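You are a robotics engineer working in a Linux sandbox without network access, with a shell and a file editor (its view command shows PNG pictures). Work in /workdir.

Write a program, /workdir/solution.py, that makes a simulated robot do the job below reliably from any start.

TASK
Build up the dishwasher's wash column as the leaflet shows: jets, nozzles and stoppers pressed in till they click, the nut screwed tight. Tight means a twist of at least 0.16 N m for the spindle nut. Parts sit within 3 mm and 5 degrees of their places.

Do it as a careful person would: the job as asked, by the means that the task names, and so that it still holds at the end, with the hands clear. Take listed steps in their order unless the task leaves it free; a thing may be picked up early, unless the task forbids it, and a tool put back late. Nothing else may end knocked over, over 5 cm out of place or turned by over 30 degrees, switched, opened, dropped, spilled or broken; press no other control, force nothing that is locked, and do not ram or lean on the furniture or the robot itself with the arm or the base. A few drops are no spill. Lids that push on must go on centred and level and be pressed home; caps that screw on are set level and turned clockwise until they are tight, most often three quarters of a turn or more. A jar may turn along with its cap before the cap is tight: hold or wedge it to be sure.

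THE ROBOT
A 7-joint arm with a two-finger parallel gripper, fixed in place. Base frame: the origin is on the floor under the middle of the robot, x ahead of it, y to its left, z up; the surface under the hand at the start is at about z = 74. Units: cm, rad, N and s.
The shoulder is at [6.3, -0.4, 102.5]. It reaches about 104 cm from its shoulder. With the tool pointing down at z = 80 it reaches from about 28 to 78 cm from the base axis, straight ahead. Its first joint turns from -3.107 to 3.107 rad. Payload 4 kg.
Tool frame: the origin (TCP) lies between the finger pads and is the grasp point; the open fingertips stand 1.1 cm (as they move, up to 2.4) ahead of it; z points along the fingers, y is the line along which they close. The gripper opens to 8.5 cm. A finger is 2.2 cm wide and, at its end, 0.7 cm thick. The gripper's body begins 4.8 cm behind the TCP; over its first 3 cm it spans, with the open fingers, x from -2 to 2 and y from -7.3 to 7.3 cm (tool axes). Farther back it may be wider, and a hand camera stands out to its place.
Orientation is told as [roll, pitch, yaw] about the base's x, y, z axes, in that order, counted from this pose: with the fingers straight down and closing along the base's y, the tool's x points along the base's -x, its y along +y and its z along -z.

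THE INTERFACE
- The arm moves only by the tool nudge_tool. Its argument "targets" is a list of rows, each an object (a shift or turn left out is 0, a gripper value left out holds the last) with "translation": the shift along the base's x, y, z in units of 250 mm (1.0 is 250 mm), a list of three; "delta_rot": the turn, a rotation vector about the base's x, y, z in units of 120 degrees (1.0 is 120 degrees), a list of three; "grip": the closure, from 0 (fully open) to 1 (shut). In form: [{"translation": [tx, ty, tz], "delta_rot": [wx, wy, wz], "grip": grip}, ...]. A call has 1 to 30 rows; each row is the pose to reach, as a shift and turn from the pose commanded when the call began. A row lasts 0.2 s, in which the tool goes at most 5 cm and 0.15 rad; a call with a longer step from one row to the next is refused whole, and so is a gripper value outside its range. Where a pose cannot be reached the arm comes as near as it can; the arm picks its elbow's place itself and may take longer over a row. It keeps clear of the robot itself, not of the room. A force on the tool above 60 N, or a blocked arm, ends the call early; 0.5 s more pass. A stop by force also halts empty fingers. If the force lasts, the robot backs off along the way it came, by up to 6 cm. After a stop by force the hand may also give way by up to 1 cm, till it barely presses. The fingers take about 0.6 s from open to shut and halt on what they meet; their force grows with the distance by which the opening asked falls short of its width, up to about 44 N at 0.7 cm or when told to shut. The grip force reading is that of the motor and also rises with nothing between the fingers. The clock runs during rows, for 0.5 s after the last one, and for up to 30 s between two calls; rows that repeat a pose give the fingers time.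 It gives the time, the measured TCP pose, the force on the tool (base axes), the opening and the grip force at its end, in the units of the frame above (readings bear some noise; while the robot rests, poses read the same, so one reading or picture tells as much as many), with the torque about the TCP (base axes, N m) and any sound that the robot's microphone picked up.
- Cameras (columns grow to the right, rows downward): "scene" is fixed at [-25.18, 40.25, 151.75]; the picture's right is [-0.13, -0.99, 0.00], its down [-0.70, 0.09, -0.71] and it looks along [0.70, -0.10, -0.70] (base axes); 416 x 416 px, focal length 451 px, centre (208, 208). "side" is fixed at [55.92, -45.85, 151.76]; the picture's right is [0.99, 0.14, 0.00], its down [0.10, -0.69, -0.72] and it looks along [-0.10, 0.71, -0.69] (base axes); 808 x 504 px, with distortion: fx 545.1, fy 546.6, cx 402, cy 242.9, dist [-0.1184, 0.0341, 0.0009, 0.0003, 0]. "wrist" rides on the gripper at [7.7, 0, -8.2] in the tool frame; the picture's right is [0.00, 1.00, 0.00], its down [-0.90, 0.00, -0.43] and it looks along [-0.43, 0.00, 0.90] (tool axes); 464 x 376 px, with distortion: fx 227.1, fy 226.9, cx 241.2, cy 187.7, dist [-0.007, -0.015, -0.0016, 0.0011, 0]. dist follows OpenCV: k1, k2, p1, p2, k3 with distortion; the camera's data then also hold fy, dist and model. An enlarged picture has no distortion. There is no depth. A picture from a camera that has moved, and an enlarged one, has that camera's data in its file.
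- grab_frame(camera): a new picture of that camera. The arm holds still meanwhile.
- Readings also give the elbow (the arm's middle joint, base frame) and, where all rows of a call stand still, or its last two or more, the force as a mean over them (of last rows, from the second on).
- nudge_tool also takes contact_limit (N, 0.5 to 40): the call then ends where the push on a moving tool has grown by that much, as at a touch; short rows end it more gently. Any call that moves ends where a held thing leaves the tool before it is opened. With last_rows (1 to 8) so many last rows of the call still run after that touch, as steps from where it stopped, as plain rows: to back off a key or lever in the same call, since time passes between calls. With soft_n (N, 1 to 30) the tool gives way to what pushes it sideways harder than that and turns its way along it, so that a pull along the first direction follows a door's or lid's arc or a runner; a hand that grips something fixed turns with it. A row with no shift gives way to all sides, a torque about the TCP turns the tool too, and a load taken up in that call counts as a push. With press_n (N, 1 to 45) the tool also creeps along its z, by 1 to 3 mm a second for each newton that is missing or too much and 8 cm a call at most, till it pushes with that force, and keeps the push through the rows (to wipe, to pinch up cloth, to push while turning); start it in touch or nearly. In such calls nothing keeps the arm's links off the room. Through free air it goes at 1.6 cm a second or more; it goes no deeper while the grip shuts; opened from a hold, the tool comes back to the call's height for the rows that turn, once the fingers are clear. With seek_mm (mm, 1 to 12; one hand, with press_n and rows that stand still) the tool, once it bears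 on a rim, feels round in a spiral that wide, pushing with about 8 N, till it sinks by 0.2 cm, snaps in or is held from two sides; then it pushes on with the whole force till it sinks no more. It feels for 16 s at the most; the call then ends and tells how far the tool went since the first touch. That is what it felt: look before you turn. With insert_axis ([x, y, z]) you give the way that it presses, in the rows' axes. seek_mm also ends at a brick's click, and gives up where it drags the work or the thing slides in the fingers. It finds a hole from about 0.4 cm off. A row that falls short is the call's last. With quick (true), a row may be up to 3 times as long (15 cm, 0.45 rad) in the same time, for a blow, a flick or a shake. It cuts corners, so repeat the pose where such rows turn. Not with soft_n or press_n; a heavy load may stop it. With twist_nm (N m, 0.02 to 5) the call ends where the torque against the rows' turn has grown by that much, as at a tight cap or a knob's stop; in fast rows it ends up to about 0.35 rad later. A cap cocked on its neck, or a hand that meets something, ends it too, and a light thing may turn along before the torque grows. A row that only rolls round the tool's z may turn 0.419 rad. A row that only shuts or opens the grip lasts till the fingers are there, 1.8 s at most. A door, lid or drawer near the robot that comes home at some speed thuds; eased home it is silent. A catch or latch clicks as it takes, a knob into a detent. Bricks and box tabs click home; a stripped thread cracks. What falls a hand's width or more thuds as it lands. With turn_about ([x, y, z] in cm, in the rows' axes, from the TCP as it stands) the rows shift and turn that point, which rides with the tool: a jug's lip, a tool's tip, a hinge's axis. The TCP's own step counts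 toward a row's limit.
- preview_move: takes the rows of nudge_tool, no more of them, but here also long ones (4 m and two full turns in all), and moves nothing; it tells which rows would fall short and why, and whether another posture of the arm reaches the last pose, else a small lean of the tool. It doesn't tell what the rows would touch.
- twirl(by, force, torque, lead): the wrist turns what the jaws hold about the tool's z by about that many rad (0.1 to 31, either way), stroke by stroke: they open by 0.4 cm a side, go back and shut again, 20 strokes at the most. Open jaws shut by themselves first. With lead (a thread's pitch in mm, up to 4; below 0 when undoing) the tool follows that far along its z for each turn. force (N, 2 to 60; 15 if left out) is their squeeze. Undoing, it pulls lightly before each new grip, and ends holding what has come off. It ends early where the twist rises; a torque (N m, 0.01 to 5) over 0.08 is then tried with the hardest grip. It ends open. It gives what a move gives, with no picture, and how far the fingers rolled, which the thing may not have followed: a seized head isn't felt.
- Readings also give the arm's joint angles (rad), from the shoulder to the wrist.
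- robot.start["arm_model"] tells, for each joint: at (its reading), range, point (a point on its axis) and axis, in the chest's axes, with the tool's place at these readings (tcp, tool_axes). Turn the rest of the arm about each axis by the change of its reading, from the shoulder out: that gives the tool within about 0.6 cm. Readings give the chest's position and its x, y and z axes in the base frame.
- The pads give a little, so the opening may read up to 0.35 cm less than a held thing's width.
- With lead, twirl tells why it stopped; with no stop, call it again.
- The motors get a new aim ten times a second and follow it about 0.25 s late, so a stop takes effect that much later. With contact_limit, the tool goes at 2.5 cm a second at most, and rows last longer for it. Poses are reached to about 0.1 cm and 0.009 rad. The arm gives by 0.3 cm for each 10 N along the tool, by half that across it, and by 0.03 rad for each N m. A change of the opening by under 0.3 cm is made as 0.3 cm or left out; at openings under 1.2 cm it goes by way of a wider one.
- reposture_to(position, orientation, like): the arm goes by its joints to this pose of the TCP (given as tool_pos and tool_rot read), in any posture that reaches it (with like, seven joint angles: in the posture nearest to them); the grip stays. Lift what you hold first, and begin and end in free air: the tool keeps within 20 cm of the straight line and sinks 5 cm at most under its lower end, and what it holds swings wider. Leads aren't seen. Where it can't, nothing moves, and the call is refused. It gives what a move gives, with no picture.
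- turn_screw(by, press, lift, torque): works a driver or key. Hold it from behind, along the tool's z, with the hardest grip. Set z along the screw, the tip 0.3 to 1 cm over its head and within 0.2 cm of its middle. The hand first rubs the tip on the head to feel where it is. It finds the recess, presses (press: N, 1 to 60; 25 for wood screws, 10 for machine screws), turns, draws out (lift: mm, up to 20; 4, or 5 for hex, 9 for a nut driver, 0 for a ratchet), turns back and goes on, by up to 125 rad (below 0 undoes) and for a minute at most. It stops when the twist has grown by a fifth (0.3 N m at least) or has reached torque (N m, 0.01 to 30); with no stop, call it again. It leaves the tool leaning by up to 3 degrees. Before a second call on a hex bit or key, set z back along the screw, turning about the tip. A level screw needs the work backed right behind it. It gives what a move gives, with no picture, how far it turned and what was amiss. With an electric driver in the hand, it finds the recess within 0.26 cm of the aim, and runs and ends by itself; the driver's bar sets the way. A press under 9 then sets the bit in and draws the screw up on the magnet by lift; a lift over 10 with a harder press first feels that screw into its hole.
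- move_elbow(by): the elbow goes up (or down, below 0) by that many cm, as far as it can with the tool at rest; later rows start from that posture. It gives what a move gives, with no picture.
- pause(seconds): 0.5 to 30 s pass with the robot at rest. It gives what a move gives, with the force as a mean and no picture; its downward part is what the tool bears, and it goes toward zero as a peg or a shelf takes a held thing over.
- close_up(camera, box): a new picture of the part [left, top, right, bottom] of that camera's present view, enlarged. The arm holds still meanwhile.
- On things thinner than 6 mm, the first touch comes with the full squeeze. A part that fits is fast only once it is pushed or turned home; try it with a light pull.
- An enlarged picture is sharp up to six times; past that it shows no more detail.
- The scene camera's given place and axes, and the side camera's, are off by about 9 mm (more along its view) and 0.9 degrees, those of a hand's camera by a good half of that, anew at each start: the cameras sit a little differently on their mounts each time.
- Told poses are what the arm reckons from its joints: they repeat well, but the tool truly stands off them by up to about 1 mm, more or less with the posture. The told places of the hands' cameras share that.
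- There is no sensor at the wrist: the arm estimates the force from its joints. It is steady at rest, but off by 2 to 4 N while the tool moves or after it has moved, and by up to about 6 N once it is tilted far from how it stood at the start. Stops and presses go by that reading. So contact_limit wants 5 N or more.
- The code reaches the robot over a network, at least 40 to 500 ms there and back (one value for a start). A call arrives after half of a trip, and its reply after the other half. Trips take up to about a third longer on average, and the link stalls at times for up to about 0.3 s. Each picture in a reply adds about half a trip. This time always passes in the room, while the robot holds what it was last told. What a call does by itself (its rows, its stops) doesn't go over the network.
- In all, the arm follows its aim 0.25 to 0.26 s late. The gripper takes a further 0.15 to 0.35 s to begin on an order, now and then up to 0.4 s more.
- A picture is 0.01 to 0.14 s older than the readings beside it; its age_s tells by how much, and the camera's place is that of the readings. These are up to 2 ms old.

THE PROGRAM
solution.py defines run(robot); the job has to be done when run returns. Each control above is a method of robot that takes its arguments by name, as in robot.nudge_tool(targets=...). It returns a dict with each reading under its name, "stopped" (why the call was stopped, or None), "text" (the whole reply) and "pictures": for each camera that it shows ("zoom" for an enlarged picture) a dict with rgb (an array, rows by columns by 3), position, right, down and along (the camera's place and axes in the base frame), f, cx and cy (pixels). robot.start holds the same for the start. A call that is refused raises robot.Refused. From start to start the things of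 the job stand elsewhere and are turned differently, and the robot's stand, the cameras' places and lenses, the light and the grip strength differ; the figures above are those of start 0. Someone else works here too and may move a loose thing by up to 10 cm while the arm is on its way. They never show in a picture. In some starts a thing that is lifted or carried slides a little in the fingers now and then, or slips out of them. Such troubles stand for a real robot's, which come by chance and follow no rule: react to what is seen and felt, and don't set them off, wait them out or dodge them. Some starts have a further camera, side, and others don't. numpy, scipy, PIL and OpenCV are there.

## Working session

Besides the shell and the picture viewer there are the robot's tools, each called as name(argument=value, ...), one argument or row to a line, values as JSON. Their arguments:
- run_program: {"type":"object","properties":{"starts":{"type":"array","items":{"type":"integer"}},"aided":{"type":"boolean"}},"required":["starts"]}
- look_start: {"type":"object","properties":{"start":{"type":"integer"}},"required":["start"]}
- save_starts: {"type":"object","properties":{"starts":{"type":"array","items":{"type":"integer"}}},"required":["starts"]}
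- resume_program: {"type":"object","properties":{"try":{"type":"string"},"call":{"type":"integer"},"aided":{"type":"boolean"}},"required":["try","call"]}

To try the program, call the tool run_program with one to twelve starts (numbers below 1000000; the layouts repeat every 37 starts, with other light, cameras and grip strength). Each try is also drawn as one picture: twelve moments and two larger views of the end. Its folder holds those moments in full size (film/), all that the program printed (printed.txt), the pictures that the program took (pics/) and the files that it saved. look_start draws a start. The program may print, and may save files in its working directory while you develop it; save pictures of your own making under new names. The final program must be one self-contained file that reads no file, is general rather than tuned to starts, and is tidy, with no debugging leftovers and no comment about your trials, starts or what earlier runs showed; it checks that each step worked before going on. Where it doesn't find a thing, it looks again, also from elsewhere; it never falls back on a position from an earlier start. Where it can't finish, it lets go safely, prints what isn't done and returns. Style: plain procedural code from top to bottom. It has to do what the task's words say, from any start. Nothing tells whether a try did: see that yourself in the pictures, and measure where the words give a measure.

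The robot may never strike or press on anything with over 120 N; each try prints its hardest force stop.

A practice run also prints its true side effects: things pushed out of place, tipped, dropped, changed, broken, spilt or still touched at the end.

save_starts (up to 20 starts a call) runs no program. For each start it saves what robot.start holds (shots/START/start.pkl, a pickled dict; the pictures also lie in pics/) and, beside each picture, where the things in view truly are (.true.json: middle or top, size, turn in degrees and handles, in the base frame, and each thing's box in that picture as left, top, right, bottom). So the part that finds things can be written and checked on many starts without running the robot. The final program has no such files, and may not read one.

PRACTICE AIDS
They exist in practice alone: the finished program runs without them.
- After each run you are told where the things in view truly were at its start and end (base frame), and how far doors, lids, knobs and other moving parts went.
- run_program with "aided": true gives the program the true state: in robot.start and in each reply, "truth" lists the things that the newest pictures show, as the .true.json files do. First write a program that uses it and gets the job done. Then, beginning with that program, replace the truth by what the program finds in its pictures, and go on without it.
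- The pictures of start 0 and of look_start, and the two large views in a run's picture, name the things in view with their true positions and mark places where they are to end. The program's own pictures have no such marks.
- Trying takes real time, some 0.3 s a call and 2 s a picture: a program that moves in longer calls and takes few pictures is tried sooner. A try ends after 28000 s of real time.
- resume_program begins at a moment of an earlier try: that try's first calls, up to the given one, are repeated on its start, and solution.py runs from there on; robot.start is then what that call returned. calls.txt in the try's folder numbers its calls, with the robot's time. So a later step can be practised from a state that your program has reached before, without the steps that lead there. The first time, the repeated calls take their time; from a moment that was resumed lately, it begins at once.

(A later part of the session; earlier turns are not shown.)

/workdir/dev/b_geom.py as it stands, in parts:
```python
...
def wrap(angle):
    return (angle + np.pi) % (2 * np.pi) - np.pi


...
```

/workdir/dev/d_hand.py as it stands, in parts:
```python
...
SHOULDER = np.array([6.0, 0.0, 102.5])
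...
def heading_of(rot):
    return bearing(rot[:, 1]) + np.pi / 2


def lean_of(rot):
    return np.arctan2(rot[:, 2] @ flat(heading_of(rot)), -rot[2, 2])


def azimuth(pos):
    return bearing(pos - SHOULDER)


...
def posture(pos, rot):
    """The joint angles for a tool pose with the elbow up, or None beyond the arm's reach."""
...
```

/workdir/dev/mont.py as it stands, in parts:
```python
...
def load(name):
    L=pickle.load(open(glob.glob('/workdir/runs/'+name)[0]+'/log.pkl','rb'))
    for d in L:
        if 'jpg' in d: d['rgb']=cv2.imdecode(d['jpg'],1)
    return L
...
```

```bash
cd /workdir/runs; for s in 3 5 7 9 12 0 4 6 11 13 14; do grep "  joints" 027_start$s/out.txt | cut -c1-190 | sed "s/^/$s: /" | awk '{ if ($0 ~ /nudge_tool/ ) print }'; done; grep -c "move_elbow" 027_start*/out.txt; cat /workdir/dev/lib.py; sed -n 355,362p 027_start8/calls.txt | cut -c1-400
```

```text
3:   487 327       joints nudge_tool take [0.658, 0.997, 0.993, 1.466, -0.874, 1.159, -1.358] [60.33, 8.2, 80.96] lean 0 from 0.00
3:   515 343       joints nudge_tool park [-0.929, 1.211, -1.131, 1.787, 0.541, 0.452, 0.988] [59.44, 6.23, 81.94] lean 45 from -0.57
3:   701 453       joints nudge_tool slide_in [-0.703, 1.566, -1.318, 1.648, 0.281, 0.4, 1.424] [61.64, 25.41, 85.97] lean 71 from -0.20
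3:   708 459       joints nudge_tool slide_in [-0.702, 1.656, -1.134, 1.592, -0.524, 0.527, 2.309] [61.38, 25.4, 84.02] lean 85 from 0.00
3:   732 473       joints nudge_tool sight_arm [-0.756, 0.565, -0.976, 1.871, -0.536, 0.723, 1.653] [50.19, 19.28, 101.26] lean 49 from -1.16
3:   808 519       joints nudge_tool slide_in [-0.454, 1.602, -1.264, 1.138, -0.126, 1.192, 1.855] [57.79, 29.1, 90.74] lean 85 from -0.22
3:   974 629       joints nudge_tool slide_in [-0.557, 1.281, -0.925, 1.595, -0.482, 1.026, 2.18] [47.96, 26.2, 90.84] lean 78 from 0.26
3:  1063 690       joints nudge_tool slide_in [1.716, 1.6, 1.279, 1.255, -0.096, 1.504, -1.852] [41.87, 28.25, 85.82] lean 80 from 0.28
3:  1249 807       joints nudge_tool slide_in [1.564, 1.588, 1.25, 1.091, 0.208, 1.052, -1.861] [59.69, 39.73, 88.9] lean 85 from 0.24
3:  1347 866       joints nudge_tool take [-0.36, 1.187, -0.988, 1.025, 0.822, 1.299, 1.274] [68.65, 2.84, 80.88] lean 6 from 0.00
3:  1400 901       joints nudge_tool slide_in [1.597, 1.623, 1.34, 1.119, 0.051, 1.215, -1.789] [55.6, 35.2, 89.3] lean 85 from 0.15
3:  1509 967       joints nudge_tool slide_in [1.888, 1.686, 1.496, 1.693, -0.192, 0.925, -1.581] [47.59, 25.0, 91.66] lean 85 from -0.04
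3:  1514 972       joints nudge_tool slide_in [1.803, 1.525, 1.155, 1.644, 0.229, 0.935, -2.026] [48.01, 25.26, 87.78] lean 85 from 0.00
5:   322 221       joints nudge_tool feel_in [1.302, 0.953, 0.963, 1.403, -0.546, 1.08, -1.127] [49.64, 35.16, 84.7] lean 15 from -0.22
5:   324 222       joints nudge_tool feel_in [1.6, 1.253, 1.204, 1.377, -0.361, 1.054, -1.44] [49.62, 35.21, 83.9] lean 45 from 0.96
5:   626 404       joints nudge_tool slide_in [-0.632, 1.614, -1.227, 1.379, -0.143, 0.745, 1.895] [63.26, 25.1, 85.88] lean 80 from -0.09
5:   732 467       joints nudge_tool slide_in [-0.75, 1.829, -1.066, 2.374, 0.62, -0.581, 1.431] [43.31, 30.56, 86.03] lean 86 from 0.21
5:   845 534       joints nudge_tool slide_in [-0.642, 1.545, -1.18, 1.546, -0.227, 0.976, 1.993] [49.18, 26.62, 90.69] lean 86 from -0.20
5:  1064 664       joints nudge_tool slide_in [1.513, 1.639, 1.344, 0.981, 0.094, 1.121, -1.791] [61.23, 40.04, 88.94] lean 86 from 0.20
5:  1156 720       joints nudge_tool slide_in [1.511, 1.538, 1.147, 1.033, 0.265, 1.283, -1.908] [56.93, 35.57, 89.36] lean 85 from 0.21
5:  1236 771       joints nudge_tool slide_in [1.67, 1.456, 1.164, 1.405, 0.218, 1.253, -1.939] [48.34, 26.25, 91.66] lean 85 from 0.11
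5:  1281 800       joints nudge_tool park [-0.483, 0.998, -0.906, 1.443, 0.559, 0.997, 1.187] [59.67, 6.83, 82.27] lean 15 from 0.07
7:     1   3       joints nudge_tool None [-0.564, 0.386, -1.246, 1.475, 0.365, 1.536, 2.47] [42.69, 11.17, 110.0] lean -0 from 0.00
7:   577 401       joints nudge_tool slide_in [-0.62, 1.789, -1.412, 1.339, 0.103, 0.838, 1.773] [60.89, 27.12, 85.95] lean 86 from -0.33
7:   582 406       joints nudge_tool slide_in [-0.539, 1.587, -1.007, 1.332, -0.494, 0.913, 2.211] [60.48, 27.28, 84.03] lean 85 from 0.00
7:   703 482       joints nudge_tool slide_in [-0.398, 1.899, -1.691, 1.045, 0.408, 1.302, 1.618] [56.5, 30.57, 85.72] lean 85 from -0.41
7:   708 487       joints nudge_tool slide_in [-0.38, 1.681, -1.161, 1.047, -0.159, 1.274, 1.972] [56.12, 30.27, 84.15] lean 86 from 0.00
7:   796 539       joints nudge_tool slide_in [-0.51, 1.363, -0.904, 1.52, -0.504, 1.154, 2.222] [46.86, 27.09, 90.67] lean 85 from -0.11
7:   864 583       joints nudge_tool take [1.553, 0.887, 0.969, 1.464, -0.752, 1.189, -0.775] [33.15, 46.61, 85.73] lean 0 from -0.05
7:   866 584       joints nudge_tool take [1.852, 1.36, 1.255, 1.012, -0.522, 1.536, -1.763] [28.71, 50.11, 81.89] lean 40 from 0.97
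7:   908 610       joints nudge_tool examine [0.354, 0.775, -0.904, 1.59, 0.665, 1.105, 1.599] [37.21, 37.57, 88.27] lean -0 from -0.26
7:  1130 747       joints nudge_tool slide_in [1.562, 1.456, 0.96, 1.148, 0.579, 1.077, -2.091] [57.5, 41.57, 88.92] lean 85 from -0.32
7:  1232 812       joints nudge_tool slide_in [1.649, 1.536, 1.18, 1.201, 0.244, 1.154, -1.92] [53.63, 36.69, 89.31] lean 85 from 0.39
9:     2   3       joints nudge_tool None [-0.496, 0.559, -0.942, 1.14, 0.445, 1.641, 2.808] [54.27, -0.25, 110.01] lean -0 from 0.00
9:   601 428       joints nudge_tool slide_in [1.887, 1.59, 1.26, 1.318, 0.01, 1.162, -1.833] [43.72, 38.91, 85.94] lean 81 from 0.20
9:   672 475       joints nudge_tool slide_in [-0.464, 1.557, -1.1, 1.304, 0.054, 1.639, 2.044] [38.05, 18.75, 85.93] lean 81 from -0.18
9:   893 629       joints nudge_tool slide_in [-0.436, 1.642, -1.283, 1.107, -0.047, 1.312, 1.843] [54.61, 28.24, 88.97] lean 85 from -0.41
9:  1030 725       joints nudge_tool slide_in [2.093, 1.55, 1.222, 1.464, -0.033, 1.578, -1.92] [26.83, 29.23, 88.88] lean 85 from 0.40
9:  1137 790       joints nudge_tool slide_in [1.868, 1.363, 0.927, 1.529, 0.283, 1.435, -2.187] [34.41, 26.64, 89.41] lean 85 from 0.25
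12:   288 216       joints nudge_tool feel_in [1.471, 1.1, 0.918, 1.428, -0.007, 0.798, -1.515] [54.34, 35.96, 83.93] lean 45 from 0.33
12:   531 384       joints nudge_tool slide_in [-0.585, 1.546, -1.288, 1.405, 0.103, 0.52, 1.562] [68.04, 26.54, 86.4] lean 71 from -0.28
12:   532 385       joints nudge_tool slide_in [-0.621, 1.81, -1.447, 1.34, 0.098, 0.606, 1.759] [68.05, 26.55, 85.97] lean 85 from -1.29
12:   537 390       joints nudge_tool slide_in [-0.565, 1.611, -1.059, 1.358, -0.637, 0.682, 2.307] [67.55, 26.46, 84.08] lean 85 from 0.00
12:   617 438       joints nudge_tool swing [1.227, 0.888, 1.035, 1.491, -0.791, 1.22, -0.337] [47.13, 33.56, 86.4] lean -0 from 0.00
12:   650 459       joints nudge_tool slide_in [-0.534, 1.555, -1.19, 1.311, -0.209, 1.122, 1.941] [54.13, 27.53, 90.79] lean 85 from -0.01
12:   792 557       joints nudge_tool take [1.323, 1.044, 0.99, 1.299, -0.866, 1.246, -0.565] [43.86, 44.6, 81.7] lean -0 from -0.07
12:   948 665       joints nudge_tool slide_in [1.388, 1.607, 1.251, 0.833, 0.213, 1.133, -1.822] [65.92, 41.09, 88.87] lean 85 from 0.09
12:  1040 723       joints nudge_tool slide_in [1.391, 1.545, 1.096, 0.88, 0.344, 1.306, -1.904] [61.69, 36.57, 89.34] lean 85 from -0.06
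12:  1116 777       joints nudge_tool park [0.19, 0.922, -0.935, 1.677, 0.571, 0.871, 1.141] [35.95, 37.72, 82.14] lean 15 from -0.17
0:    54  53       joints nudge_tool calibrate [1.133, 0.674, 0.906, 1.283, -0.489, 1.435, -1.772] [47.75, 31.49, 99.23] lean 2 from 0.00
0:   574 401       joints nudge_tool slide_in [-0.316, 1.433, -0.963, 1.051, -0.323, 1.461, 2.0] [53.24, 28.64, 90.9] lean 80 from -0.18
0:   622 433       joints nudge_tool press_with_fingertips [1.124, 0.866, 1.086, 1.351, -0.726, 1.339, -0.935] [52.27, 29.71, 91.51] lean 2 from 0.00
0:   700 487       joints nudge_tool slide_in [1.751, 1.485, 1.18, 1.414, 0.133, 1.382, -1.932] [42.47, 26.18, 90.75] lean 85 from 0.18
0:   783 545       joints nudge_tool slide_in [1.784, 1.415, 0.981, 1.545, 0.173, 1.311, -2.133] [38.38, 23.87, 85.69] lean 81 from 0.04
0:   812 561       joints nudge_tool take [0.363, 0.897, -1.014, 1.784, 0.906, 1.0, 0.869] [31.65, 37.24, 81.78] lean 0 from -0.77
0:  1126 733       joints nudge_tool slide_in [-0.74, 1.606, -1.248, 1.621, -0.197, 0.726, 1.965] [54.43, 25.17, 89.93] lean 85 from 0.03
0:  1237 797       joints nudge_tool slide_in [1.789, 1.52, 1.211, 1.426, 0.079, 1.391, -1.904] [41.01, 26.23, 89.94] lean 85 from 0.34
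4:   584 389       joints nudge_tool slide_in [2.107, 1.691, 1.417, 1.477, -0.182, 0.805, -1.646] [40.86, 47.92, 85.85] lean 80 from 0.37
4:   589 394       joints nudge_tool slide_in [2.014, 1.489, 1.042, 1.466, 0.407, 0.845, -2.117] [40.69, 47.39, 84.27] lean 81 from 0.00
4:   687 464       joints nudge_tool slide_in [2.313, 1.766, 1.162, 2.325, -0.75, -0.223, -1.225] [40.32, 32.0, 85.94] lean 85 from 0.01
4:   692 469       joints nudge_tool slide_in [2.169, 1.58, 0.906, 2.29, -1.239, -0.531, -0.707] [40.25, 32.49, 83.99] lean 85 from 0.00
4:   711 479       joints nudge_tool take [2.072, 1.066, 1.279, 1.646, -1.068, 1.286, -0.696] [13.76, 49.66, 81.78] lean -0 from 1.00
4:   760 515       joints nudge_tool slide_in [2.185, 1.885, 1.639, 1.653, -0.628, 0.812, -1.281] [40.61, 43.08, 85.98] lean 81 from 0.29
4:   765 520       joints nudge_tool slide_in [2.166, 1.684, 1.326, 1.658, -0.108, 0.682, -1.744] [40.4, 42.55, 84.33] lean 81 from 0.00
4:   862 581       joints nudge_tool slide_in [-0.22, 1.506, -0.991, 1.197, -0.093, 1.597, 2.094] [38.57, 27.94, 85.85] lean 80 from 0.33
4:   996 658       joints nudge_tool slide_in [-0.129, 1.609, -1.164, 0.939, -0.239, 1.262, 1.913] [54.45, 41.99, 88.71] lean 85 from 0.28
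4:  1064 703       joints nudge_tool take [0.735, 0.902, 0.955, 1.607, -0.74, 1.134, 0.815] [53.61, 9.11, 81.98] lean -5 from -0.06
4:  1116 740       joints nudge_tool slide_in [2.175, 1.564, 1.25, 1.522, -0.007, 1.37, -1.89] [29.31, 32.66, 88.83] lean 85 from 0.24
6:   764 459       joints nudge_tool slide_in [-0.318, 1.73, -1.337, 1.047, -0.056, 1.028, 1.848] [61.04, 36.94, 85.99] lean 85 from -0.32
6:   848 510       joints nudge_tool slide_in [-0.394, 1.648, -1.18, 1.279, -0.25, 0.915, 2.018] [56.25, 36.0, 85.8] lean 85 from -0.02
6:  1107 653       joints nudge_tool slide_in [1.796, 1.517, 1.031, 1.351, 0.239, 1.335, -2.073] [41.86, 31.73, 86.04] lean 86 from -0.01
6:  1386 821       joints nudge_tool slide_in [-0.464, 1.719, -1.41, 1.304, 0.157, 1.431, 1.752] [42.37, 26.77, 89.0] lean 85 from -0.89
6:  1390 825       joints nudge_tool slide_in [-0.367, 1.496, -0.986, 1.288, -0.234, 1.449, 2.1] [42.6, 27.32, 88.02] lean 85 from 0.00
6:  1474 870       joints nudge_tool slide_in [1.332, 1.592, 1.19, 0.429, 0.175, 1.567, -1.744] [59.14, 46.58, 89.81] lean 81 from -0.05
11:     1   3       joints nudge_tool None [-0.569, 0.41, -1.166, 1.422, 0.375, 1.552, 2.571] [45.27, 8.03, 110.0] lean 0 from 0.00
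11:   107  80       joints nudge_tool examine [2.381, 0.82, 1.08, 1.665, -0.3, 0.759, -0.951] [11.57, 54.38, 91.19] lean 32 from 0.00
11:   221 157       joints nudge_tool examine [-0.365, 1.086, -0.953, 1.422, 0.496, 0.677, 0.827] [65.53, 21.23, 82.88] lean 32 from 0.00
11:   387 276       joints nudge_tool sight_arm [-0.492, 0.595, -0.92, 1.796, -0.513, 0.721, 1.611] [48.74, 28.09, 101.16] lean 48 from -0.22
11:   640 445       joints nudge_tool slide_in [1.909, 1.602, 1.272, 1.358, 0.113, 0.773, -1.834] [48.15, 48.65, 85.82] lean 81 from 0.19
11:   717 496       joints nudge_tool slide_in [2.053, 1.787, 1.161, 2.379, -0.471, -0.515, -1.494] [47.09, 28.09, 85.96] lean 85 from 0.03
11:   793 545       joints nudge_tool slide_in [1.984, 1.655, 1.351, 1.56, -0.047, 0.625, -1.73] [47.95, 43.9, 86.04] lean 81 from 0.19
11:   798 550       joints nudge_tool slide_in [1.871, 1.449, 0.981, 1.548, 0.628, 0.728, -2.285] [47.83, 43.44, 84.34] lean 81 from 0.00
11:  1040 695       joints nudge_tool take [0.291, 1.204, 0.96, 0.785, -1.114, 1.33, -2.014] [79.36, 6.16, 82.67] lean -15 from 0.59
11:  1094 730       joints nudge_tool slide_in [2.03, 1.532, 1.168, 1.311, 0.159, 1.33, -1.948] [34.9, 41.0, 88.78] lean 85 from 0.28
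11:  1189 790       joints nudge_tool slide_in [-0.578, 1.777, -1.468, 1.682, 0.271, 0.384, 1.545] [55.64, 35.48, 89.89] lean 85 from -0.19
11:  1194 795       joints nudge_tool slide_in [-0.534, 1.593, -1.168, 1.679, -0.627, 0.459, 2.358] [55.12, 35.42, 87.89] lean 85 from 0.00
11:  1297 855       joints nudge_tool slide_in [1.756, 1.367, 0.96, 1.344, 0.428, 1.33, -2.091] [43.91, 34.49, 91.66] lean 85 from 0.02
13:   579 361       joints nudge_tool slide_in [-0.876, 1.669, -1.309, 2.377, -0.572, -0.307, 2.36] [41.1, 26.73, 86.22] lean 71 from -0.11
13:   588 367       joints nudge_tool slide_in [-0.92, 1.777, -1.025, 2.257, 1.398, -0.241, 0.667] [41.68, 26.71, 84.2] lean 85 from 0.00
13:   887 560       joints nudge_tool slide_in [-0.766, 1.524, -1.094, 1.667, -0.394, 0.641, 2.157] [56.12, 22.51, 86.02] lean 80 from -0.06
13:  1000 629       joints nudge_tool slide_in [-0.894, 1.705, -1.141, 2.365, 0.661, -0.419, 1.262] [45.68, 25.79, 89.54] lean 86 from -0.12
13:  1115 699       joints nudge_tool slide_in [1.63, 1.798, 1.639, 1.213, -0.318, 1.03, -1.546] [58.89, 36.07, 88.81] lean 85 from 0.18
13:  1120 703       joints nudge_tool slide_in [1.588, 1.578, 1.203, 1.215, 0.251, 1.016, -1.932] [58.48, 35.62, 87.89] lean 85 from 0.00
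13:  1168 732       joints nudge_tool slide_in [1.58, 1.499, 1.112, 1.239, 0.304, 1.19, -1.976] [54.57, 31.59, 89.24] lean 85 from 0.35
13:  1259 786       joints nudge_tool slide_in [-0.731, 1.707, -1.375, 1.351, 0.166, 1.527, 1.784] [43.23, 14.96, 88.76] lean 85 from -0.18
13:  1263 790       joints nudge_tool slide_in [-0.634, 1.492, -0.958, 1.335, -0.188, 1.538, 2.138] [43.66, 15.24, 87.69] lean 86 from 0.00
13:  1350 840       joints nudge_tool slide_in [-0.497, 1.459, -0.946, 1.194, -0.278, 1.569, 2.098] [47.93, 19.56, 89.93] lean 85 from -0.06
14:   486 353       joints nudge_tool slide_in [-1.169, 1.796, -1.086, 2.295, 0.288, 0.415, 1.834] [29.84, 21.58, 85.23] lean 85 from -0.11
14:   620 442       joints nudge_tool park [1.07, 0.892, 1.004, 1.503, -0.792, 1.185, -0.367] [51.64, 27.26, 85.33] lean -0 from 0.36
14:   623 443       joints nudge_tool park [0.955, 0.998, 1.215, 1.707, -1.011, 1.194, -1.171] [52.74, 13.98, 81.92] lean -0 from 1.00
14:   658 465       joints nudge_tool slide_in [-0.211, 1.367, -1.112, 1.166, 0.07, 1.192, 1.74] [50.98, 35.32, 86.5] lean 60 from -0.08
14:   735 515       joints nudge_tool slide_in [1.986, 1.583, 1.176, 1.485, -0.023, 1.454, -1.957] [32.37, 27.19, 86.05] lean 85 from 0.26
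14:  1060 725       joints nudge_tool slide_in [1.934, 1.649, 1.403, 1.351, -0.051, 1.192, -1.731] [43.02, 38.13, 89.92] lean 86 from 0.40
14:  1064 730       joints nudge_tool slide_in [1.826, 1.442, 0.96, 1.344, 0.414, 1.246, -2.133] [42.75, 37.81, 87.92] lean 85 from 0.00
14:  1156 789       joints nudge_tool slide_in [1.922, 1.555, 1.246, 1.415, 0.009, 1.473, -1.885] [35.44, 29.0, 89.34] lean 85 from 0.19
027_start0/out.txt:24
027_start11/out.txt:29
027_start12/out.txt:39
027_start13/out.txt:31
027_start14/out.txt:26
027_start3/out.txt:42
027_start4/out.txt:29
027_start5/out.txt:32
027_start6/out.txt:33
027_start7/out.txt:40
027_start8/out.txt:43
027_start9/out.txt:24
import glob
for f in sorted(glob.glob('/workdir/dev/[a-y]_*.py')): exec(compile(open(f).read(),f,'exec'))
from mont import mont, load, sm
from vis0 import truth, grid
np.set_printoptions(precision=3,suppress=True,linewidth=170)
def old_view(d):
    state.update(pos=d['p'],rot=d['R'],width=d['width']); return d
def draw(v,m,s=2,im=None,col=(255,0,255)):
    if im is None: im=cv2.resize(v['rgb'],None,fx=s,fy=s,interpolation=cv2.INTER_CUBIC)
    for u in project(v,m[:,:3]):
        if np.abs(u).max()<5000: cv2.circle(im,tuple(int(round(x)) for x in ((u+0.5)*s-0.5)*16),14,col,-1,cv2.LINE_AA,4)
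    return im
355 521.6 s nudge_tool
356 522.8 s nudge_tool
357 522.9 s close_up
358 524.2 s nudge_tool
359 525.0 s nudge_tool
360 533.5 s nudge_tool
361 535.5 s move_elbow
362 536.3 s nudge_tool
```

```bash
cd /workdir; cat > dev/t34.py <<'E'
from lib import *
import glob
np.set_printoptions(precision=2, suppress=True, linewidth=200)
rows=[]
for f in sorted(glob.glob('/workdir/runs/02[67]_start*/log.pkl')):
    L=pickle.load(open(f,'rb'))
    last=None
    for d in L:
        if d['tag']=='sight_held' and lean_of(d['R'])>0.7:
            j=posture(d['p'],d['R']); w=d['p']-31*d['R'][:,2]-SHOULDER
            if last is None or np.linalg.norm(last-d['p'])>2:
                rows.append((np.linalg.norm(w),f.split('/')[3],np.hypot(*w[:2]),j,np.degrees(lean_of(d['R'])),np.degrees(wrap(heading_of(d['R'])-azimuth(d['p'])))))
            last=d['p']
for r in sorted(rows,key=lambda r:r[0])[:40]: print('span %.1f %s rad %.1f'%r[:3],r[3],'lean %.0f head %.0f'%r[4:])
print(len(rows))
E
cd dev; python3 t34.py; python3 -c "
import pickle,glob
f=glob.glob('/workdir/shots/*/start.pkl')[0]
d=pickle.load(open(f,'rb')); print(d['arm_model'])"
```

```text
{'at': [-0.01571, 0.21921, 0.41923, 1.47655, -0.09006, 1.46555, -2.70491], 'range': [[-3.05433, 3.05433], [-2.19911, 2.19911], [-3.05433, 3.05433], [0.03491, 2.53073], [-3.05433, 3.05433], [-2.04204, 2.04204], [-3.05433, 3.05433]], 'point': [[6.0, 0.0, -12.84], [5.99, -0.54, 0.0], [10.55, -1.25, 20.53], [15.39, -0.74, 41.01], [34.44, -8.91, 38.75], [44.0, -13.34, 37.63], [44.0, -13.3, 20.88]], 'axis': [[0.0, 0.0, 1.0], [0.0158, 0.9999, 0.0], [-0.2174, 0.0034, -0.9761], [0.4117, 0.907, -0.0885], [-0.9015, 0.4195, 0.1058], [0.422, 0.9066, 0.001], [0.0002, -0.0012, 1.0]], 'slides': [False, False, False, False, False, False, False], 'tcp':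 [44.0, -13.28, 6.68], 'tool_axes': [[-1.0, -0.0011, 0.0002], [-0.0011, 1.0, 0.0012], [-0.0002, 0.0012, -1.0]]}Traceback (most recent call last):
  File "/workdir/dev/t34.py", line 6, in <module>
    L=pickle.load(open(f,'rb'))
      ^^^^^^
NameError: name 'pickle' is not defined. Did you forget to import 'pickle'?
```

```bash
cd /workdir/runs; grep "  joints\|  seat" 027_start13/out.txt | cut -c1-170 | sed -n 8,60p
```

```text
  294 191   seat [ 6.2  1.2 -2.2] lean 1 head -29 short 0.17
  315 204       joints move_elbow take [0.29, 1.119, -0.005, 0.703, 0.003, 1.318, 1.803] [71.4, 19.81, 82.08] lean 0 from -0.48
  325 212   seat [-6.2  1.2 -2.2] lean 1 head 58 short 0.13
  358 235   seat [0. 0. 2.] lean 0 head -5 short 2.60
  396 256   seat [0.  0.  4.4] lean 0 head -75 short 1.67
  403 259       joints move_elbow feel_in [0.702, 0.611, 0.305, 1.435, -0.185, 1.124, -1.15] [51.24, 25.85, 92.24] lean 0 from 0.67
  429 274       joints move_elbow sight_arm [1.365, 0.599, 0.302, 1.513, 0.681, 1.326, -2.044] [43.34, 32.25, 101.14] lean 49 from 0.68
  438 277       joints move_elbow take [1.236, 0.876, -0.18, 1.316, 0.173, 0.965, 0.119] [19.72, 56.05, 80.72] lean -0 from -0.59
  447 285   seat [14.4  0.   0. ] lean 0 head -1 short 0.00
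  491 313   seat [-14.4   0.    0. ] lean -0 head -1 short 0.00
  544 345       joints move_elbow sight_arm [1.447, 0.335, 0.3, 1.967, 0.956, 0.984, -2.056] [41.44, 28.67, 101.21] lean 49 from 0.63
  558 349       joints move_elbow take [1.278, 0.89, -0.087, 1.281, 0.159, 0.909, 2.285] [22.56, 58.45, 80.61] lean -5 from -0.70
  571 359   seat [-10.   0.   0.] lean 85 head 36 short 0.00
  579 361       joints nudge_tool slide_in [-0.876, 1.669, -1.309, 2.377, -0.572, -0.307, 2.36] [41.1, 26.73, 86.22] lean 71 from -0.11
  585 363       joints move_elbow slide_in [-0.901, 1.709, -1.018, 2.302, 1.281, -0.293, 0.742] [41.08, 26.7, 85.85] lean 85 from -1.21
  588 367       joints nudge_tool slide_in [-0.92, 1.777, -1.025, 2.257, 1.398, -0.241, 0.667] [41.68, 26.71, 84.2] lean 85 from 0.00
  621 383       joints move_elbow take [1.147, 0.784, -0.312, 1.534, 0.525, 0.824, 1.751] [23.6, 52.64, 81.87] lean -10 from -0.98
  635 394   seat [10.  0.  0.] lean 80 head 62 short 0.00
  643 397       joints move_elbow slide_in [-0.599, 1.351, -0.778, 1.501, -0.803, 0.909, 2.402] [60.65, 21.31, 85.81] lean 80 from -0.79
  676 419       joints move_elbow sight_arm [-0.6, 0.396, -0.552, 1.937, -0.846, 0.913, 1.965] [48.67, 15.83, 101.11] lean 49 from -0.73
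  683 422       joints move_elbow press_with_fingertips [0.506, 0.826, 0.223, 1.18, -0.175, 1.152, -0.557] [60.86, 23.01, 87.12] lean 0 from 0.57
  717 441       joints move_elbow take [0.719, 0.553, -0.401, 2.053, 0.379, 0.597, 0.944] [25.95, 31.99, 81.69] lean 0 from -0.54
  880 558   seat [5.2 0.  0. ] lean 80 head 59 short 0.00
  887 560       joints nudge_tool slide_in [-0.766, 1.524, -1.094, 1.667, -0.394, 0.641, 2.157] [56.12, 22.51, 86.02] lean 80 from -0.06
  890 561       joints move_elbow slide_in [-0.565, 1.267, -0.653, 1.674, -1.011, 0.932, 2.615] [56.09, 22.6, 85.98] lean 80 from -1.09
  918 581       joints move_elbow sight_arm [-0.405, 0.353, -0.293, 1.946, -0.934, 0.988, 2.044] [48.62, 15.86, 101.11] lean 48 from -0.55
  926 584       joints move_elbow press_with_fingertips [0.506, 0.74, 0.113, 1.347, -0.093, 1.063, -0.688] [56.19, 24.2, 87.13] lean -0 from 0.69
  948 596       joints move_elbow take [1.152, 0.677, -0.375, 1.772, 0.384, 0.834, 0.407] [14.95, 42.97, 81.88] lean -5 from -0.47
  967 607       joints move_elbow park [1.766, 0.67, 0.41, 1.983, 0.604, 0.457, -1.831] [24.93, 43.22, 82.05] lean 30 from 0.64
  994 627   seat [-5.2  0.   0. ] lean 85 head 31 short 0.00
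 1000 629       joints nudge_tool slide_in [-0.894, 1.705, -1.141, 2.365, 0.661, -0.419, 1.262] [45.68, 25.79, 89.54] lean 86 from -0.12
 1002 630       joints move_elbow slide_in [-0.754, 1.456, -0.888, 2.368, 1.051, -0.705, 0.782] [45.61, 25.82, 89.5] lean 85 from -1.14
 1027 645       joints move_elbow take [0.611, 0.567, -0.091, 1.89, 0.117, 0.777, 0.274] [37.59, 24.04, 82.89] lean -5 from -0.66
 1036 653   seat [0.  0.  5.4] lean -4 head -5 short 0.00
 1073 674   seat [0.  0.  8.2] lean 0 head 15 short 0.00
 1110 697   seat [13.  0.  0.] lean 85 head -68 short 0.00
 1115 699       joints nudge_tool slide_in [1.63, 1.798, 1.639, 1.213, -0.318, 1.03, -1.546] [58.89, 36.07, 88.81] lean 85 from 0.18
 1118 700       joints move_elbow slide_in [1.583, 1.562, 1.208, 1.208, 0.26, 1.014, -1.918] [58.91, 36.06, 88.84] lean 85 from 1.64
 1120 703       joints nudge_tool slide_in [1.588, 1.578, 1.203, 1.215, 0.251, 1.016, -1.932] [58.48, 35.62, 87.89] lean 85 from 0.00
 1162 730   seat [6.5 0.  0. ] lean 85 head -76 short 0.00
 1168 732       joints nudge_tool slide_in [1.58, 1.499, 1.112, 1.239, 0.304, 1.19, -1.976] [54.57, 31.59, 89.24] lean 85 from 0.35
 1170 733       joints move_elbow slide_in [1.332, 1.278, 0.471, 1.223, 0.92, 1.442, -2.349] [54.64, 31.58, 89.23] lean 85 from 1.11
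 1201 749       joints move_elbow take [-0.192, 0.894, -0.33, 1.278, 0.3, 1.018, 1.756] [64.33, -1.28, 81.77] lean 0 from -0.76
 1254 784   seat [-13.   0.   0.] lean 86 head 100 short 0.00
 1259 786       joints nudge_tool slide_in [-0.731, 1.707, -1.375, 1.351, 0.166, 1.527, 1.784] [43.23, 14.96, 88.76] lean 85 from -0.18
 1261 787       joints move_elbow slide_in [-0.641, 1.464, -0.962, 1.354, -0.192, 1.541, 2.128] [43.23, 14.95, 88.78] lean 85 from -1.38
 1263 790       joints nudge_tool slide_in [-0.634, 1.492, -0.958, 1.335, -0.188, 1.538, 2.138] [43.66, 15.24, 87.69] lean 86 from 0.00
 1294 806       joints move_elbow take [0.056, 1.166, 0.459, 0.654, -0.433, 1.388, -0.187] [74.85, -4.42, 81.71] lean -0 from 0.57
 1345 838   seat [-6.5  0.   0. ] lean 85 head 98 short 0.00
 1350 840       joints nudge_tool slide_in [-0.497, 1.459, -0.946, 1.194, -0.278, 1.569, 2.098] [47.93, 19.56, 89.93] lean 85 from -0.06
 1352 841       joints move_elbow slide_in [-0.178, 1.241, -0.166, 1.213, -0.843, 1.847, 2.529] [47.85, 19.64, 89.87] lean 85 from -0.95
 1381 857       joints move_elbow take [1.215, 0.536, 0.417, 2.077, -0.375, 0.6, -0.799] [28.95, 29.71, 81.54] lean -0 from 0.73
 1393 866   seat [0. 0. 9.] lean -0 head -5 short 0.00
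```

View /workdir/runs/027_start13/film.png

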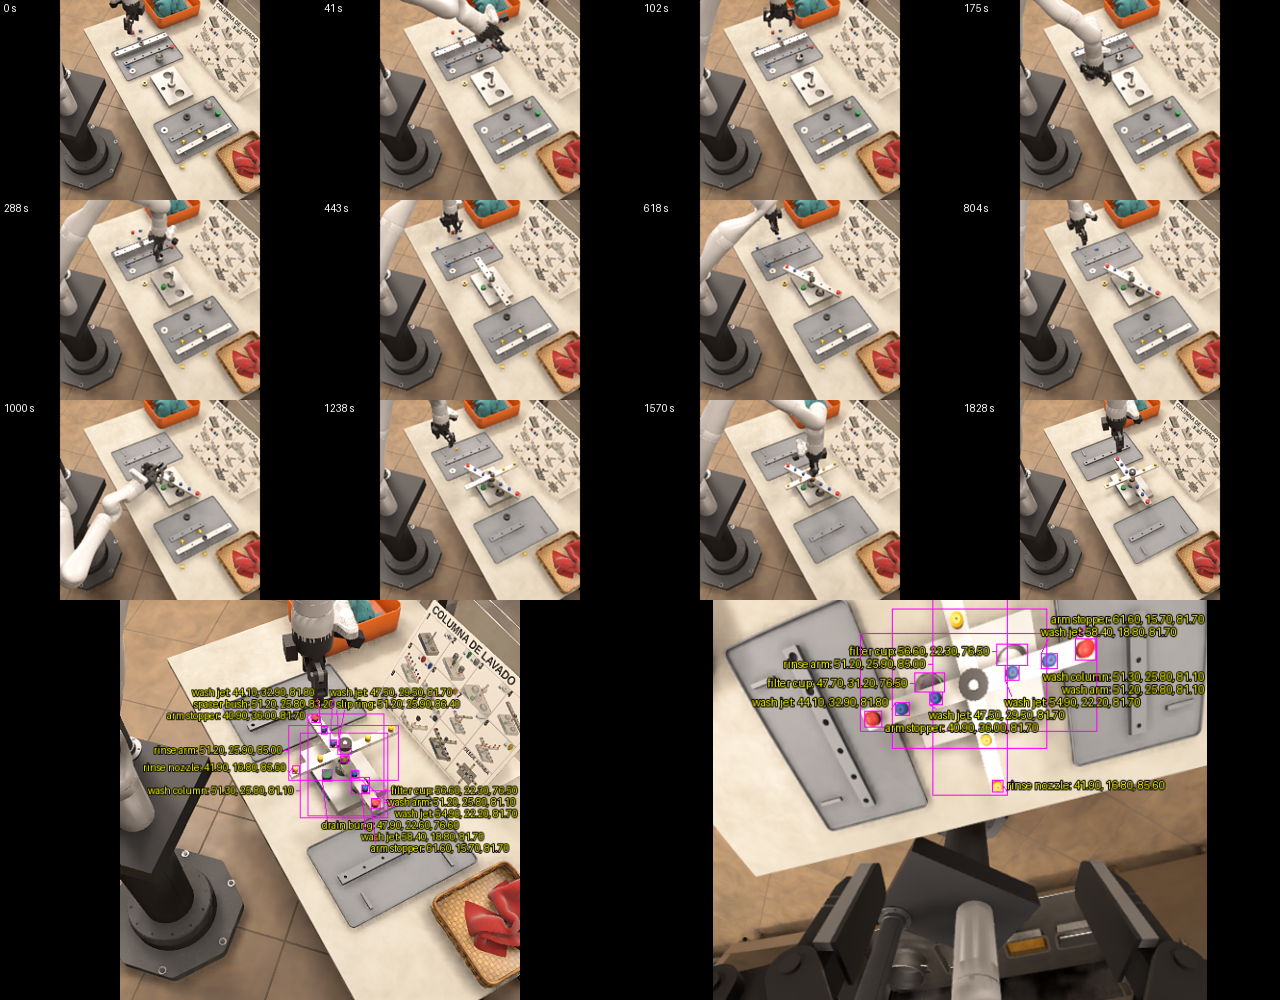

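```bash
cd /workdir/runs; awk '/MOUNT rinse arm/{n++} n>=1' 027_start7/out.txt | grep "arm \|swing\|SWING\|align\|tight\|MOUNT" | cut -c1-150; echo; awk '/align_arms/{n++} n>=1' 027_start5/out.txt | cut -c1-150; cat /workdir/dev/pv.py; cat /workdir/dev/c_pic.py | sed -n 40,139p
```

```text
 1024 682 MOUNT rinse arm
 1024 682   plan rinse arm seat [73.18  9.51 76.46] tilt 3 lean 0 -0 head 39 w 2.30 3.70 cost 0.65 0.02 short 0 
 1030 686     fit refit_loose rinse arm share 0.86 d [ 0.05  0.   -0.03] turn [-0.  0. -0.] #167
 1056 706     fit sits rinse arm share 0.80 d [ 0.05 -0.01  0.15] turn [-0. -1. -0.] #170
 1058 708     arm rinse arm share 0.79 d [ 0.06 -0.01  0.  ] dyaw -0.13 off -0.13 #171
 1058 708 MOUNT nozzle
 1133 750     arm rinse arm share 1.00 d [-0.01 -0.01 -0.  ] dyaw 0.00 off -0.13 #180
 1154 763 MOUNT nozzle
 1236 816     arm rinse arm share 1.00 d [-0.03 -0.04  0.  ] dyaw 0.21 off 0.08 #193
 1254 828 MOUNT nozzle
 1338 877     arm rinse arm share 1.00 d [-0.03 -0.04  0.  ] dyaw -0.17 off -0.09 #202
 1349 885     arm rinse arm share 1.00 d [0.02 0.02 0.  ] dyaw 1.72 off 1.62 #204
 1367 897 MOUNT nozzle
 1444 946     arm rinse arm share 1.00 d [-0.03 -0.01  0.  ] dyaw 0.36 off 1.98 #213
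 1462 957 MOUNT ring
 1500 981 MOUNT nut
 1746 1016    tight True
 1746 1016   > align_arms
 1749 1018     arm wash arm share 0.27 d [ 0.09 -0.08  0.  ] dyaw 5.25 off -89.37 #224
 1749 1018 !! SETBACK in sight_arm the wash arm is not seen on the spindle [ 46.83  36.91 106.12] w 8.53 [0.869, 0.597, 0.284, 0.993, -0.159, 1.567, -
 1751 1019   > align_arms
 1752 1021     arm wash arm share 0.27 d [ 0.07 -0.06  0.  ] dyaw 5.23 off -89.39 #225
 1752 1021 !! SETBACK in sight_arm the wash arm is not seen on the spindle [ 46.85  36.89 106.13] w 8.53 [0.867, 0.599, 0.283, 0.991, -0.159, 1.569, -
 1755 1022   > align_arms
 1756 1024     arm wash arm share 0.26 d [ 0.08 -0.07  0.  ] dyaw 5.27 off -89.35 #226
 1756 1024 !! SETBACK in sight_arm the wash arm is not seen on the spindle [ 46.87  36.87 106.1 ] w 8.53 [0.866, 0.599, 0.279, 0.991, -0.157, 1.567, -
 1758 1025 ENDED Unfinished('the wash arm is not seen on the spindle')

 1636 900   > align_arms
 1638 902     arm wash arm share 0.58 d [-0.02  0.02 -0.  ] dyaw 0.70 off 60.23 #205
 1641 904     arm rinse arm share 0.76 d [-0.01  0.02 -0.  ] dyaw 0.29 off 0.67 #206
 1641 904   > swing
 1644 906     arm rinse arm share 0.75 d [-0.01  0.02 -0.  ] dyaw -0.00 off 0.67 #207
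 1661 915     arm rinse arm share 0.67 d [ 0.03  0.   -0.  ] dyaw -0.70 off 36.62 #208
 1663 917     arm wash arm share 0.68 d [-0.01  0.01 -0.  ] dyaw -0.10 off 60.14 #209
 1666 919     arm rinse arm share 0.27 d [-0.01  0.03  0.  ] dyaw -64.91 off -28.29 #210
 1666 919 !! SETBACK in sight_arm the rinse arm is not seen on the spindle [ 52.1   21.97 110.02] w 8.53 [0.297, 0.508, -0.284, 1.033, 0.14, 1.62, 0.8
 1666 919   > regain
 1668 920   > align_arms
 1670 922     arm wash arm share 0.67 d [-0.02  0.01 -0.  ] dyaw 0.00 off 60.14 #211
 1672 924     arm rinse arm share 0.29 d [0.03 0.01 0.  ] dyaw -67.84 off -31.23 #212
 1672 924 !! SETBACK in sight_arm the rinse arm is not seen on the spindle [ 52.1   22.   110.05] w 8.53 [0.298, 0.508, -0.286, 1.031, 0.14, 1.623, 0.
 1672 924   > regain
 1675 925   > align_arms
 1677 927     arm wash arm share 0.67 d [-0.01  0.01 -0.  ] dyaw 0.01 off 60.14 #213
 1679 929     arm rinse arm share 0.64 d [ 0.06 -0.   -0.  ] dyaw 0.02 off 36.63 #214
 1679 929   > swing
 1682 931     arm wash arm share 0.69 d [-0.02  0.02 -0.  ] dyaw -0.02 off 60.13 #215
 1704 943     arm wash arm share 0.52 d [ 0.02  0.03 -0.  ] dyaw 0.49 off 0.49 #216
 1707 945     arm wash arm share 0.49 d [ 0.02  0.03 -0.  ] dyaw -0.00 off 0.49 #217
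 1710 947     arm rinse arm share 0.71 d [-0.    0.01 -0.  ] dyaw -58.79 off -22.16 #218
 1710 947   > swing
 1712 949     arm rinse arm share 0.79 d [ 0.    0.02 -0.  ] dyaw -0.00 off -22.16 #219
 1730 960     arm rinse arm share 0.70 d [ 0.03 -0.03 -0.  ] dyaw -0.43 off -0.43 #220
 1733 962     arm wash arm share 0.59 d [ 0.02  0.04 -0.  ] dyaw 0.23 off 0.71 #221
 1735 964     arm rinse arm share 0.71 d [ 0.03 -0.03 -0.  ] dyaw -0.00 off -0.43 #222
 1735 964   > swing
 1738 966     arm wash arm share 0.52 d [ 0.02  0.04 -0.  ] dyaw 0.03 off 0.74 #223
 1760 978     arm wash arm share 0.64 d [-0.01 -0.   -0.  ] dyaw -0.42 off -0.42 #224
 1762 980     arm wash arm share 0.68 d [-0.01 -0.   -0.  ] dyaw 0.01 off -0.41 #225
 1765 982     arm rinse arm share 0.77 d [ 0.02 -0.04 -0.  ] dyaw -1.11 off -1.54 #226
 1765 982   > swing
 1767 984     arm rinse arm share 0.76 d [ 0.04 -0.04 -0.  ] dyaw -0.00 off -1.55 #227
 1782 993     arm rinse arm share 0.71 d [ 0.04 -0.03 -0.  ] dyaw -0.68 off -0.68 #228
 1785 995     arm wash arm share 0.67 d [ 0.02  0.04 -0.  ] dyaw 0.08 off -0.33 #229
 1787 997     arm rinse arm share 0.70 d [ 0.04 -0.05 -0.  ] dyaw -0.00 off -0.69 #230
 1787 997   > swing
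 1790 999     arm rinse arm share 0.71 d [ 0.04 -0.04 -0.  ] dyaw -0.00 off -0.69 #231
 1809 1011     arm rinse arm share 0.71 d [ 0.03 -0.03 -0.  ] dyaw -0.51 off -0.51 #232
 1812 1013     arm wash arm share 0.51 d [ 0.02  0.05 -0.  ] dyaw -0.05 off -0.38 #233
 1814 1015     arm rinse arm share 0.70 d [ 0.06 -0.04 -0.  ] dyaw -0.01 off -0.52 #234
 1814 1015 DONE
# pv.py RUN idx cols scale : pictures with the fitted outlines
import sys; sys.path.insert(0,'/workdir/dev')
from lib import *
L=load(sys.argv[1]); byn={d['n']:d for d in L if 'n' in d}
a=sys.argv[2]
idx=eval(a) if a[0]=='[' or a.startswith('range') else [n for n,d in byn.items() if any(x in str(d['tag']) for x in a.split(','))]
ims=[]
for n in idx:
    v=byn[n]; im=v['rgb'].copy()
    if len(sys.argv)<6:
      for (kind,pos,rot),col in zip(v.get('fits',[]),[(0,255,0),(255,0,255),(0,255,255),(255,255,0)]*9):
        e=seen_edges(v,kind,pos,rot) if 'hand' in v else outline(kind,None)
        if len(e): im=draw(v,placed(e,pos,rot),1,im,col)
    ims.append(im)
mont(ims,int(sys.argv[3]),labels=[f"{n} {byn[n]['tag']}" for n in idx],scale=float(sys.argv[4]))
    return cv2.remap(image, pixels[..., 0], pixels[..., 1], cv2.INTER_LINEAR)


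def pixels_and_normals(view, edges):
    pixels = project(view, edges[:, :3])
    along = unit(project(view, edges[:, :3] + 0.01 * edges[:, 3:]) - pixels + 1e-9)
    return pixels, along[:, ::-1] * [1, -1]


def snap(view, edges, reach, shift=0):
    """For each edge sample: the picture's nearest clear edge, its normal and a weight."""
    pixels, normals = pixels_and_normals(view, edges)
    pixels = pixels + shift
    steps = np.arange(-int(reach) - 3, int(reach) + 4)
    strip = sum(sample(view['smooth'], pixels[:, None] + steps[:, None] * normals[:, None] + aside * (normals[:, ::-1] * [-1, 1])[:, None])
                for aside in (-1.5, 0, 1.5)) / 3
    slope = np.linalg.norm(strip[:, 2:] - strip[:, :-2], axis=-1) / 2
    middle, steps = slope[:, 1:-1], steps[2:-2]
    merit = np.sqrt(middle) * (middle >= slope[:, :-2]) * (middle > slope[:, 2:]) * np.exp(-0.5 * (steps / reach) ** 2)
    best, rows = merit.argmax(1), np.arange(len(edges))
    before, peak, after = (slope[rows, best + k] for k in range(3))
    offset = steps[best] + np.clip(0.5 * (before - after) / np.minimum(before - 2 * peak + after, -1e-6), -0.5, 0.5)
    weight = np.clip((peak - 1.0) / 3, 0, 1) * (merit.max(1) > 0) * in_picture(view, pixels, reach + 4)
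    return pixels + offset[:, None] * normals, normals, weight


def best_shift(view, edges, reach, stride=2):
    """The shift in the picture that lays the edge samples best on its edges, and how well (0 to 1)."""
    if ('grain', stride) not in view:
        soft = cv2.GaussianBlur(view['smooth'], (0, 0), 0.5 * stride)
        dx, dy = (cv2.Sobel(soft, cv2.CV_32F, *order)[::stride, ::stride] / 8 for order in ((1, 0), (0, 1)))
        scale = (dx * dx + dy * dy).sum(-1) + 4
        view['grain', stride] = np.dstack([(dx * dx - dy * dy).sum(-1) / scale, 2 * (dx * dy).sum(-1) / scale])
    pixels, normals = pixels_and_normals(view, edges)
    count = int(reach / stride)
    cells = np.round(pixels / stride).astype(int)
    grain = cv2.copyMakeBorder(view['grain', stride], *[2 * count] * 4, cv2.BORDER_CONSTANT)
    total = np.zeros((2 * count + 1, 2 * count + 1), np.float32)
    for (x, y), (nx, ny) in zip(cells + count, normals):
        patch = grain[y:y + 2 * count + 1, x:x + 2 * count + 1]
        if min(x, y) >= 0 and patch.shape[:2] == total.shape:
            total += patch[..., 0] * np.float32(nx * nx - ny * ny) + patch[..., 1] * np.float32(2 * nx * ny)
    y, x = np.unravel_index(total.argmax(), total.shape)
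    return stride * np.array([x - count, y - count]), total.max() / len(edges)


def behind_fingers(view, points):
    """Which points the fingers hide in a picture of the hand's camera."""
    pos, rot = view['hand']
    eye, local = (view['pos'] - pos) @ rot, (points - pos) @ rot
    hidden = np.zeros(len(points), bool)
    for low, high in hand_boxes(view['width'], 0.3)[:FINGER_BOXES]:
        near, far = np.sort([(low - 0.04 - eye) / (local - eye + 1e-9), (high + 0.04 - eye) / (local - eye + 1e-9)], 0)
        hidden |= near.max(1) < np.minimum(far.min(1), 1)
    return hidden


def seen_edges(view, kind, pos, rot, hidden=None):
    """The edge samples of a thing that show in the view, in the thing's own frame."""
    edges = outline(kind, (view['pos'] - pos) @ rot)
    points = edges[:, :3] @ rot.T + pos
    keep = ~behind_fingers(view, points) & in_picture(view, project(view, points), 6)
    return edges[keep if hidden is None else keep & ~hidden(view, edges[:, :3])]


def fit(views, kind, pos, rot, play, reaches=(5, 3, 2, 2), axes=np.eye(3), shifts=None, hidden=None, slack=1e-4):
    """Lays a thing's outline on the edges in the views.

    play tells how far it may be from the given pose, in shifts along and turns about the axes, and
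    slack how far each camera may be off. Returns the pose and the share of the outline that the pictures bear out.
    """
    stiffness = 1 / np.r_[play, [slack] * 2 * len(views)] ** 2
    change, start_pos, start_rot, share = np.zeros(len(stiffness)), pos, rot, 0.0

    def aside(number):
        return views[number]['rot'][:, :2] @ change[6 + 2 * number:8 + 2 * number]

    for index, reach in enumerate(reaches):
        marks = []
        for number, view in enumerate(views):
            edges = seen_edges(view, kind, pos, rot, hidden)
            if len(edges) > 4:
                shift = shifts[number] if shifts and index == 0 else 0
                marks.append((number, edges[:, :3], *snap(view, placed(edges, pos + aside(number), rot), reach, shift)))
        if not marks:
            return pos, rot, 0.0
        for tolerance in (20 * reach if shifts and index == 0 else reach, reach / 2, reach / 3):
            rows, errors = [], []
            for number, points, found, normals, _ in marks:
                view, lever = views[number], points @ rot.T
                pixels = project(view, pos + aside(number) + lever)
                slope = np.stack([((project(view, pos + aside(number) + lever + 0.01 * way) - pixels) * normals).sum(1) * 100 for way in axes.T], 1)
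                rows.append(np.hstack([slope, np.cross(lever @ axes, slope), np.kron(np.eye(len(views))[number], slope @ axes.T @ view['rot'][:, :2])]))
                errors.append(((found - pixels) * normals).sum(1))
            rows, errors, clear = np.vstack(rows), np.concatenate(errors), np.concatenate([m[4] for m in marks])
            weights = 0.3 * clear / (1 + (errors / tolerance) ** 2) ** 2
            change += np.linalg.solve(rows.T @ (weights[:, None] * rows) + np.diag(stiffness), rows.T @ (weights * errors) - stiffness * change)
            pos, rot = start_pos + axes @ change[:3], turned(axes @ change[3:6]) @ start_rot
        share = np.mean(clear * (np.abs(errors) < 1.2))
    return pos, rot, share
```

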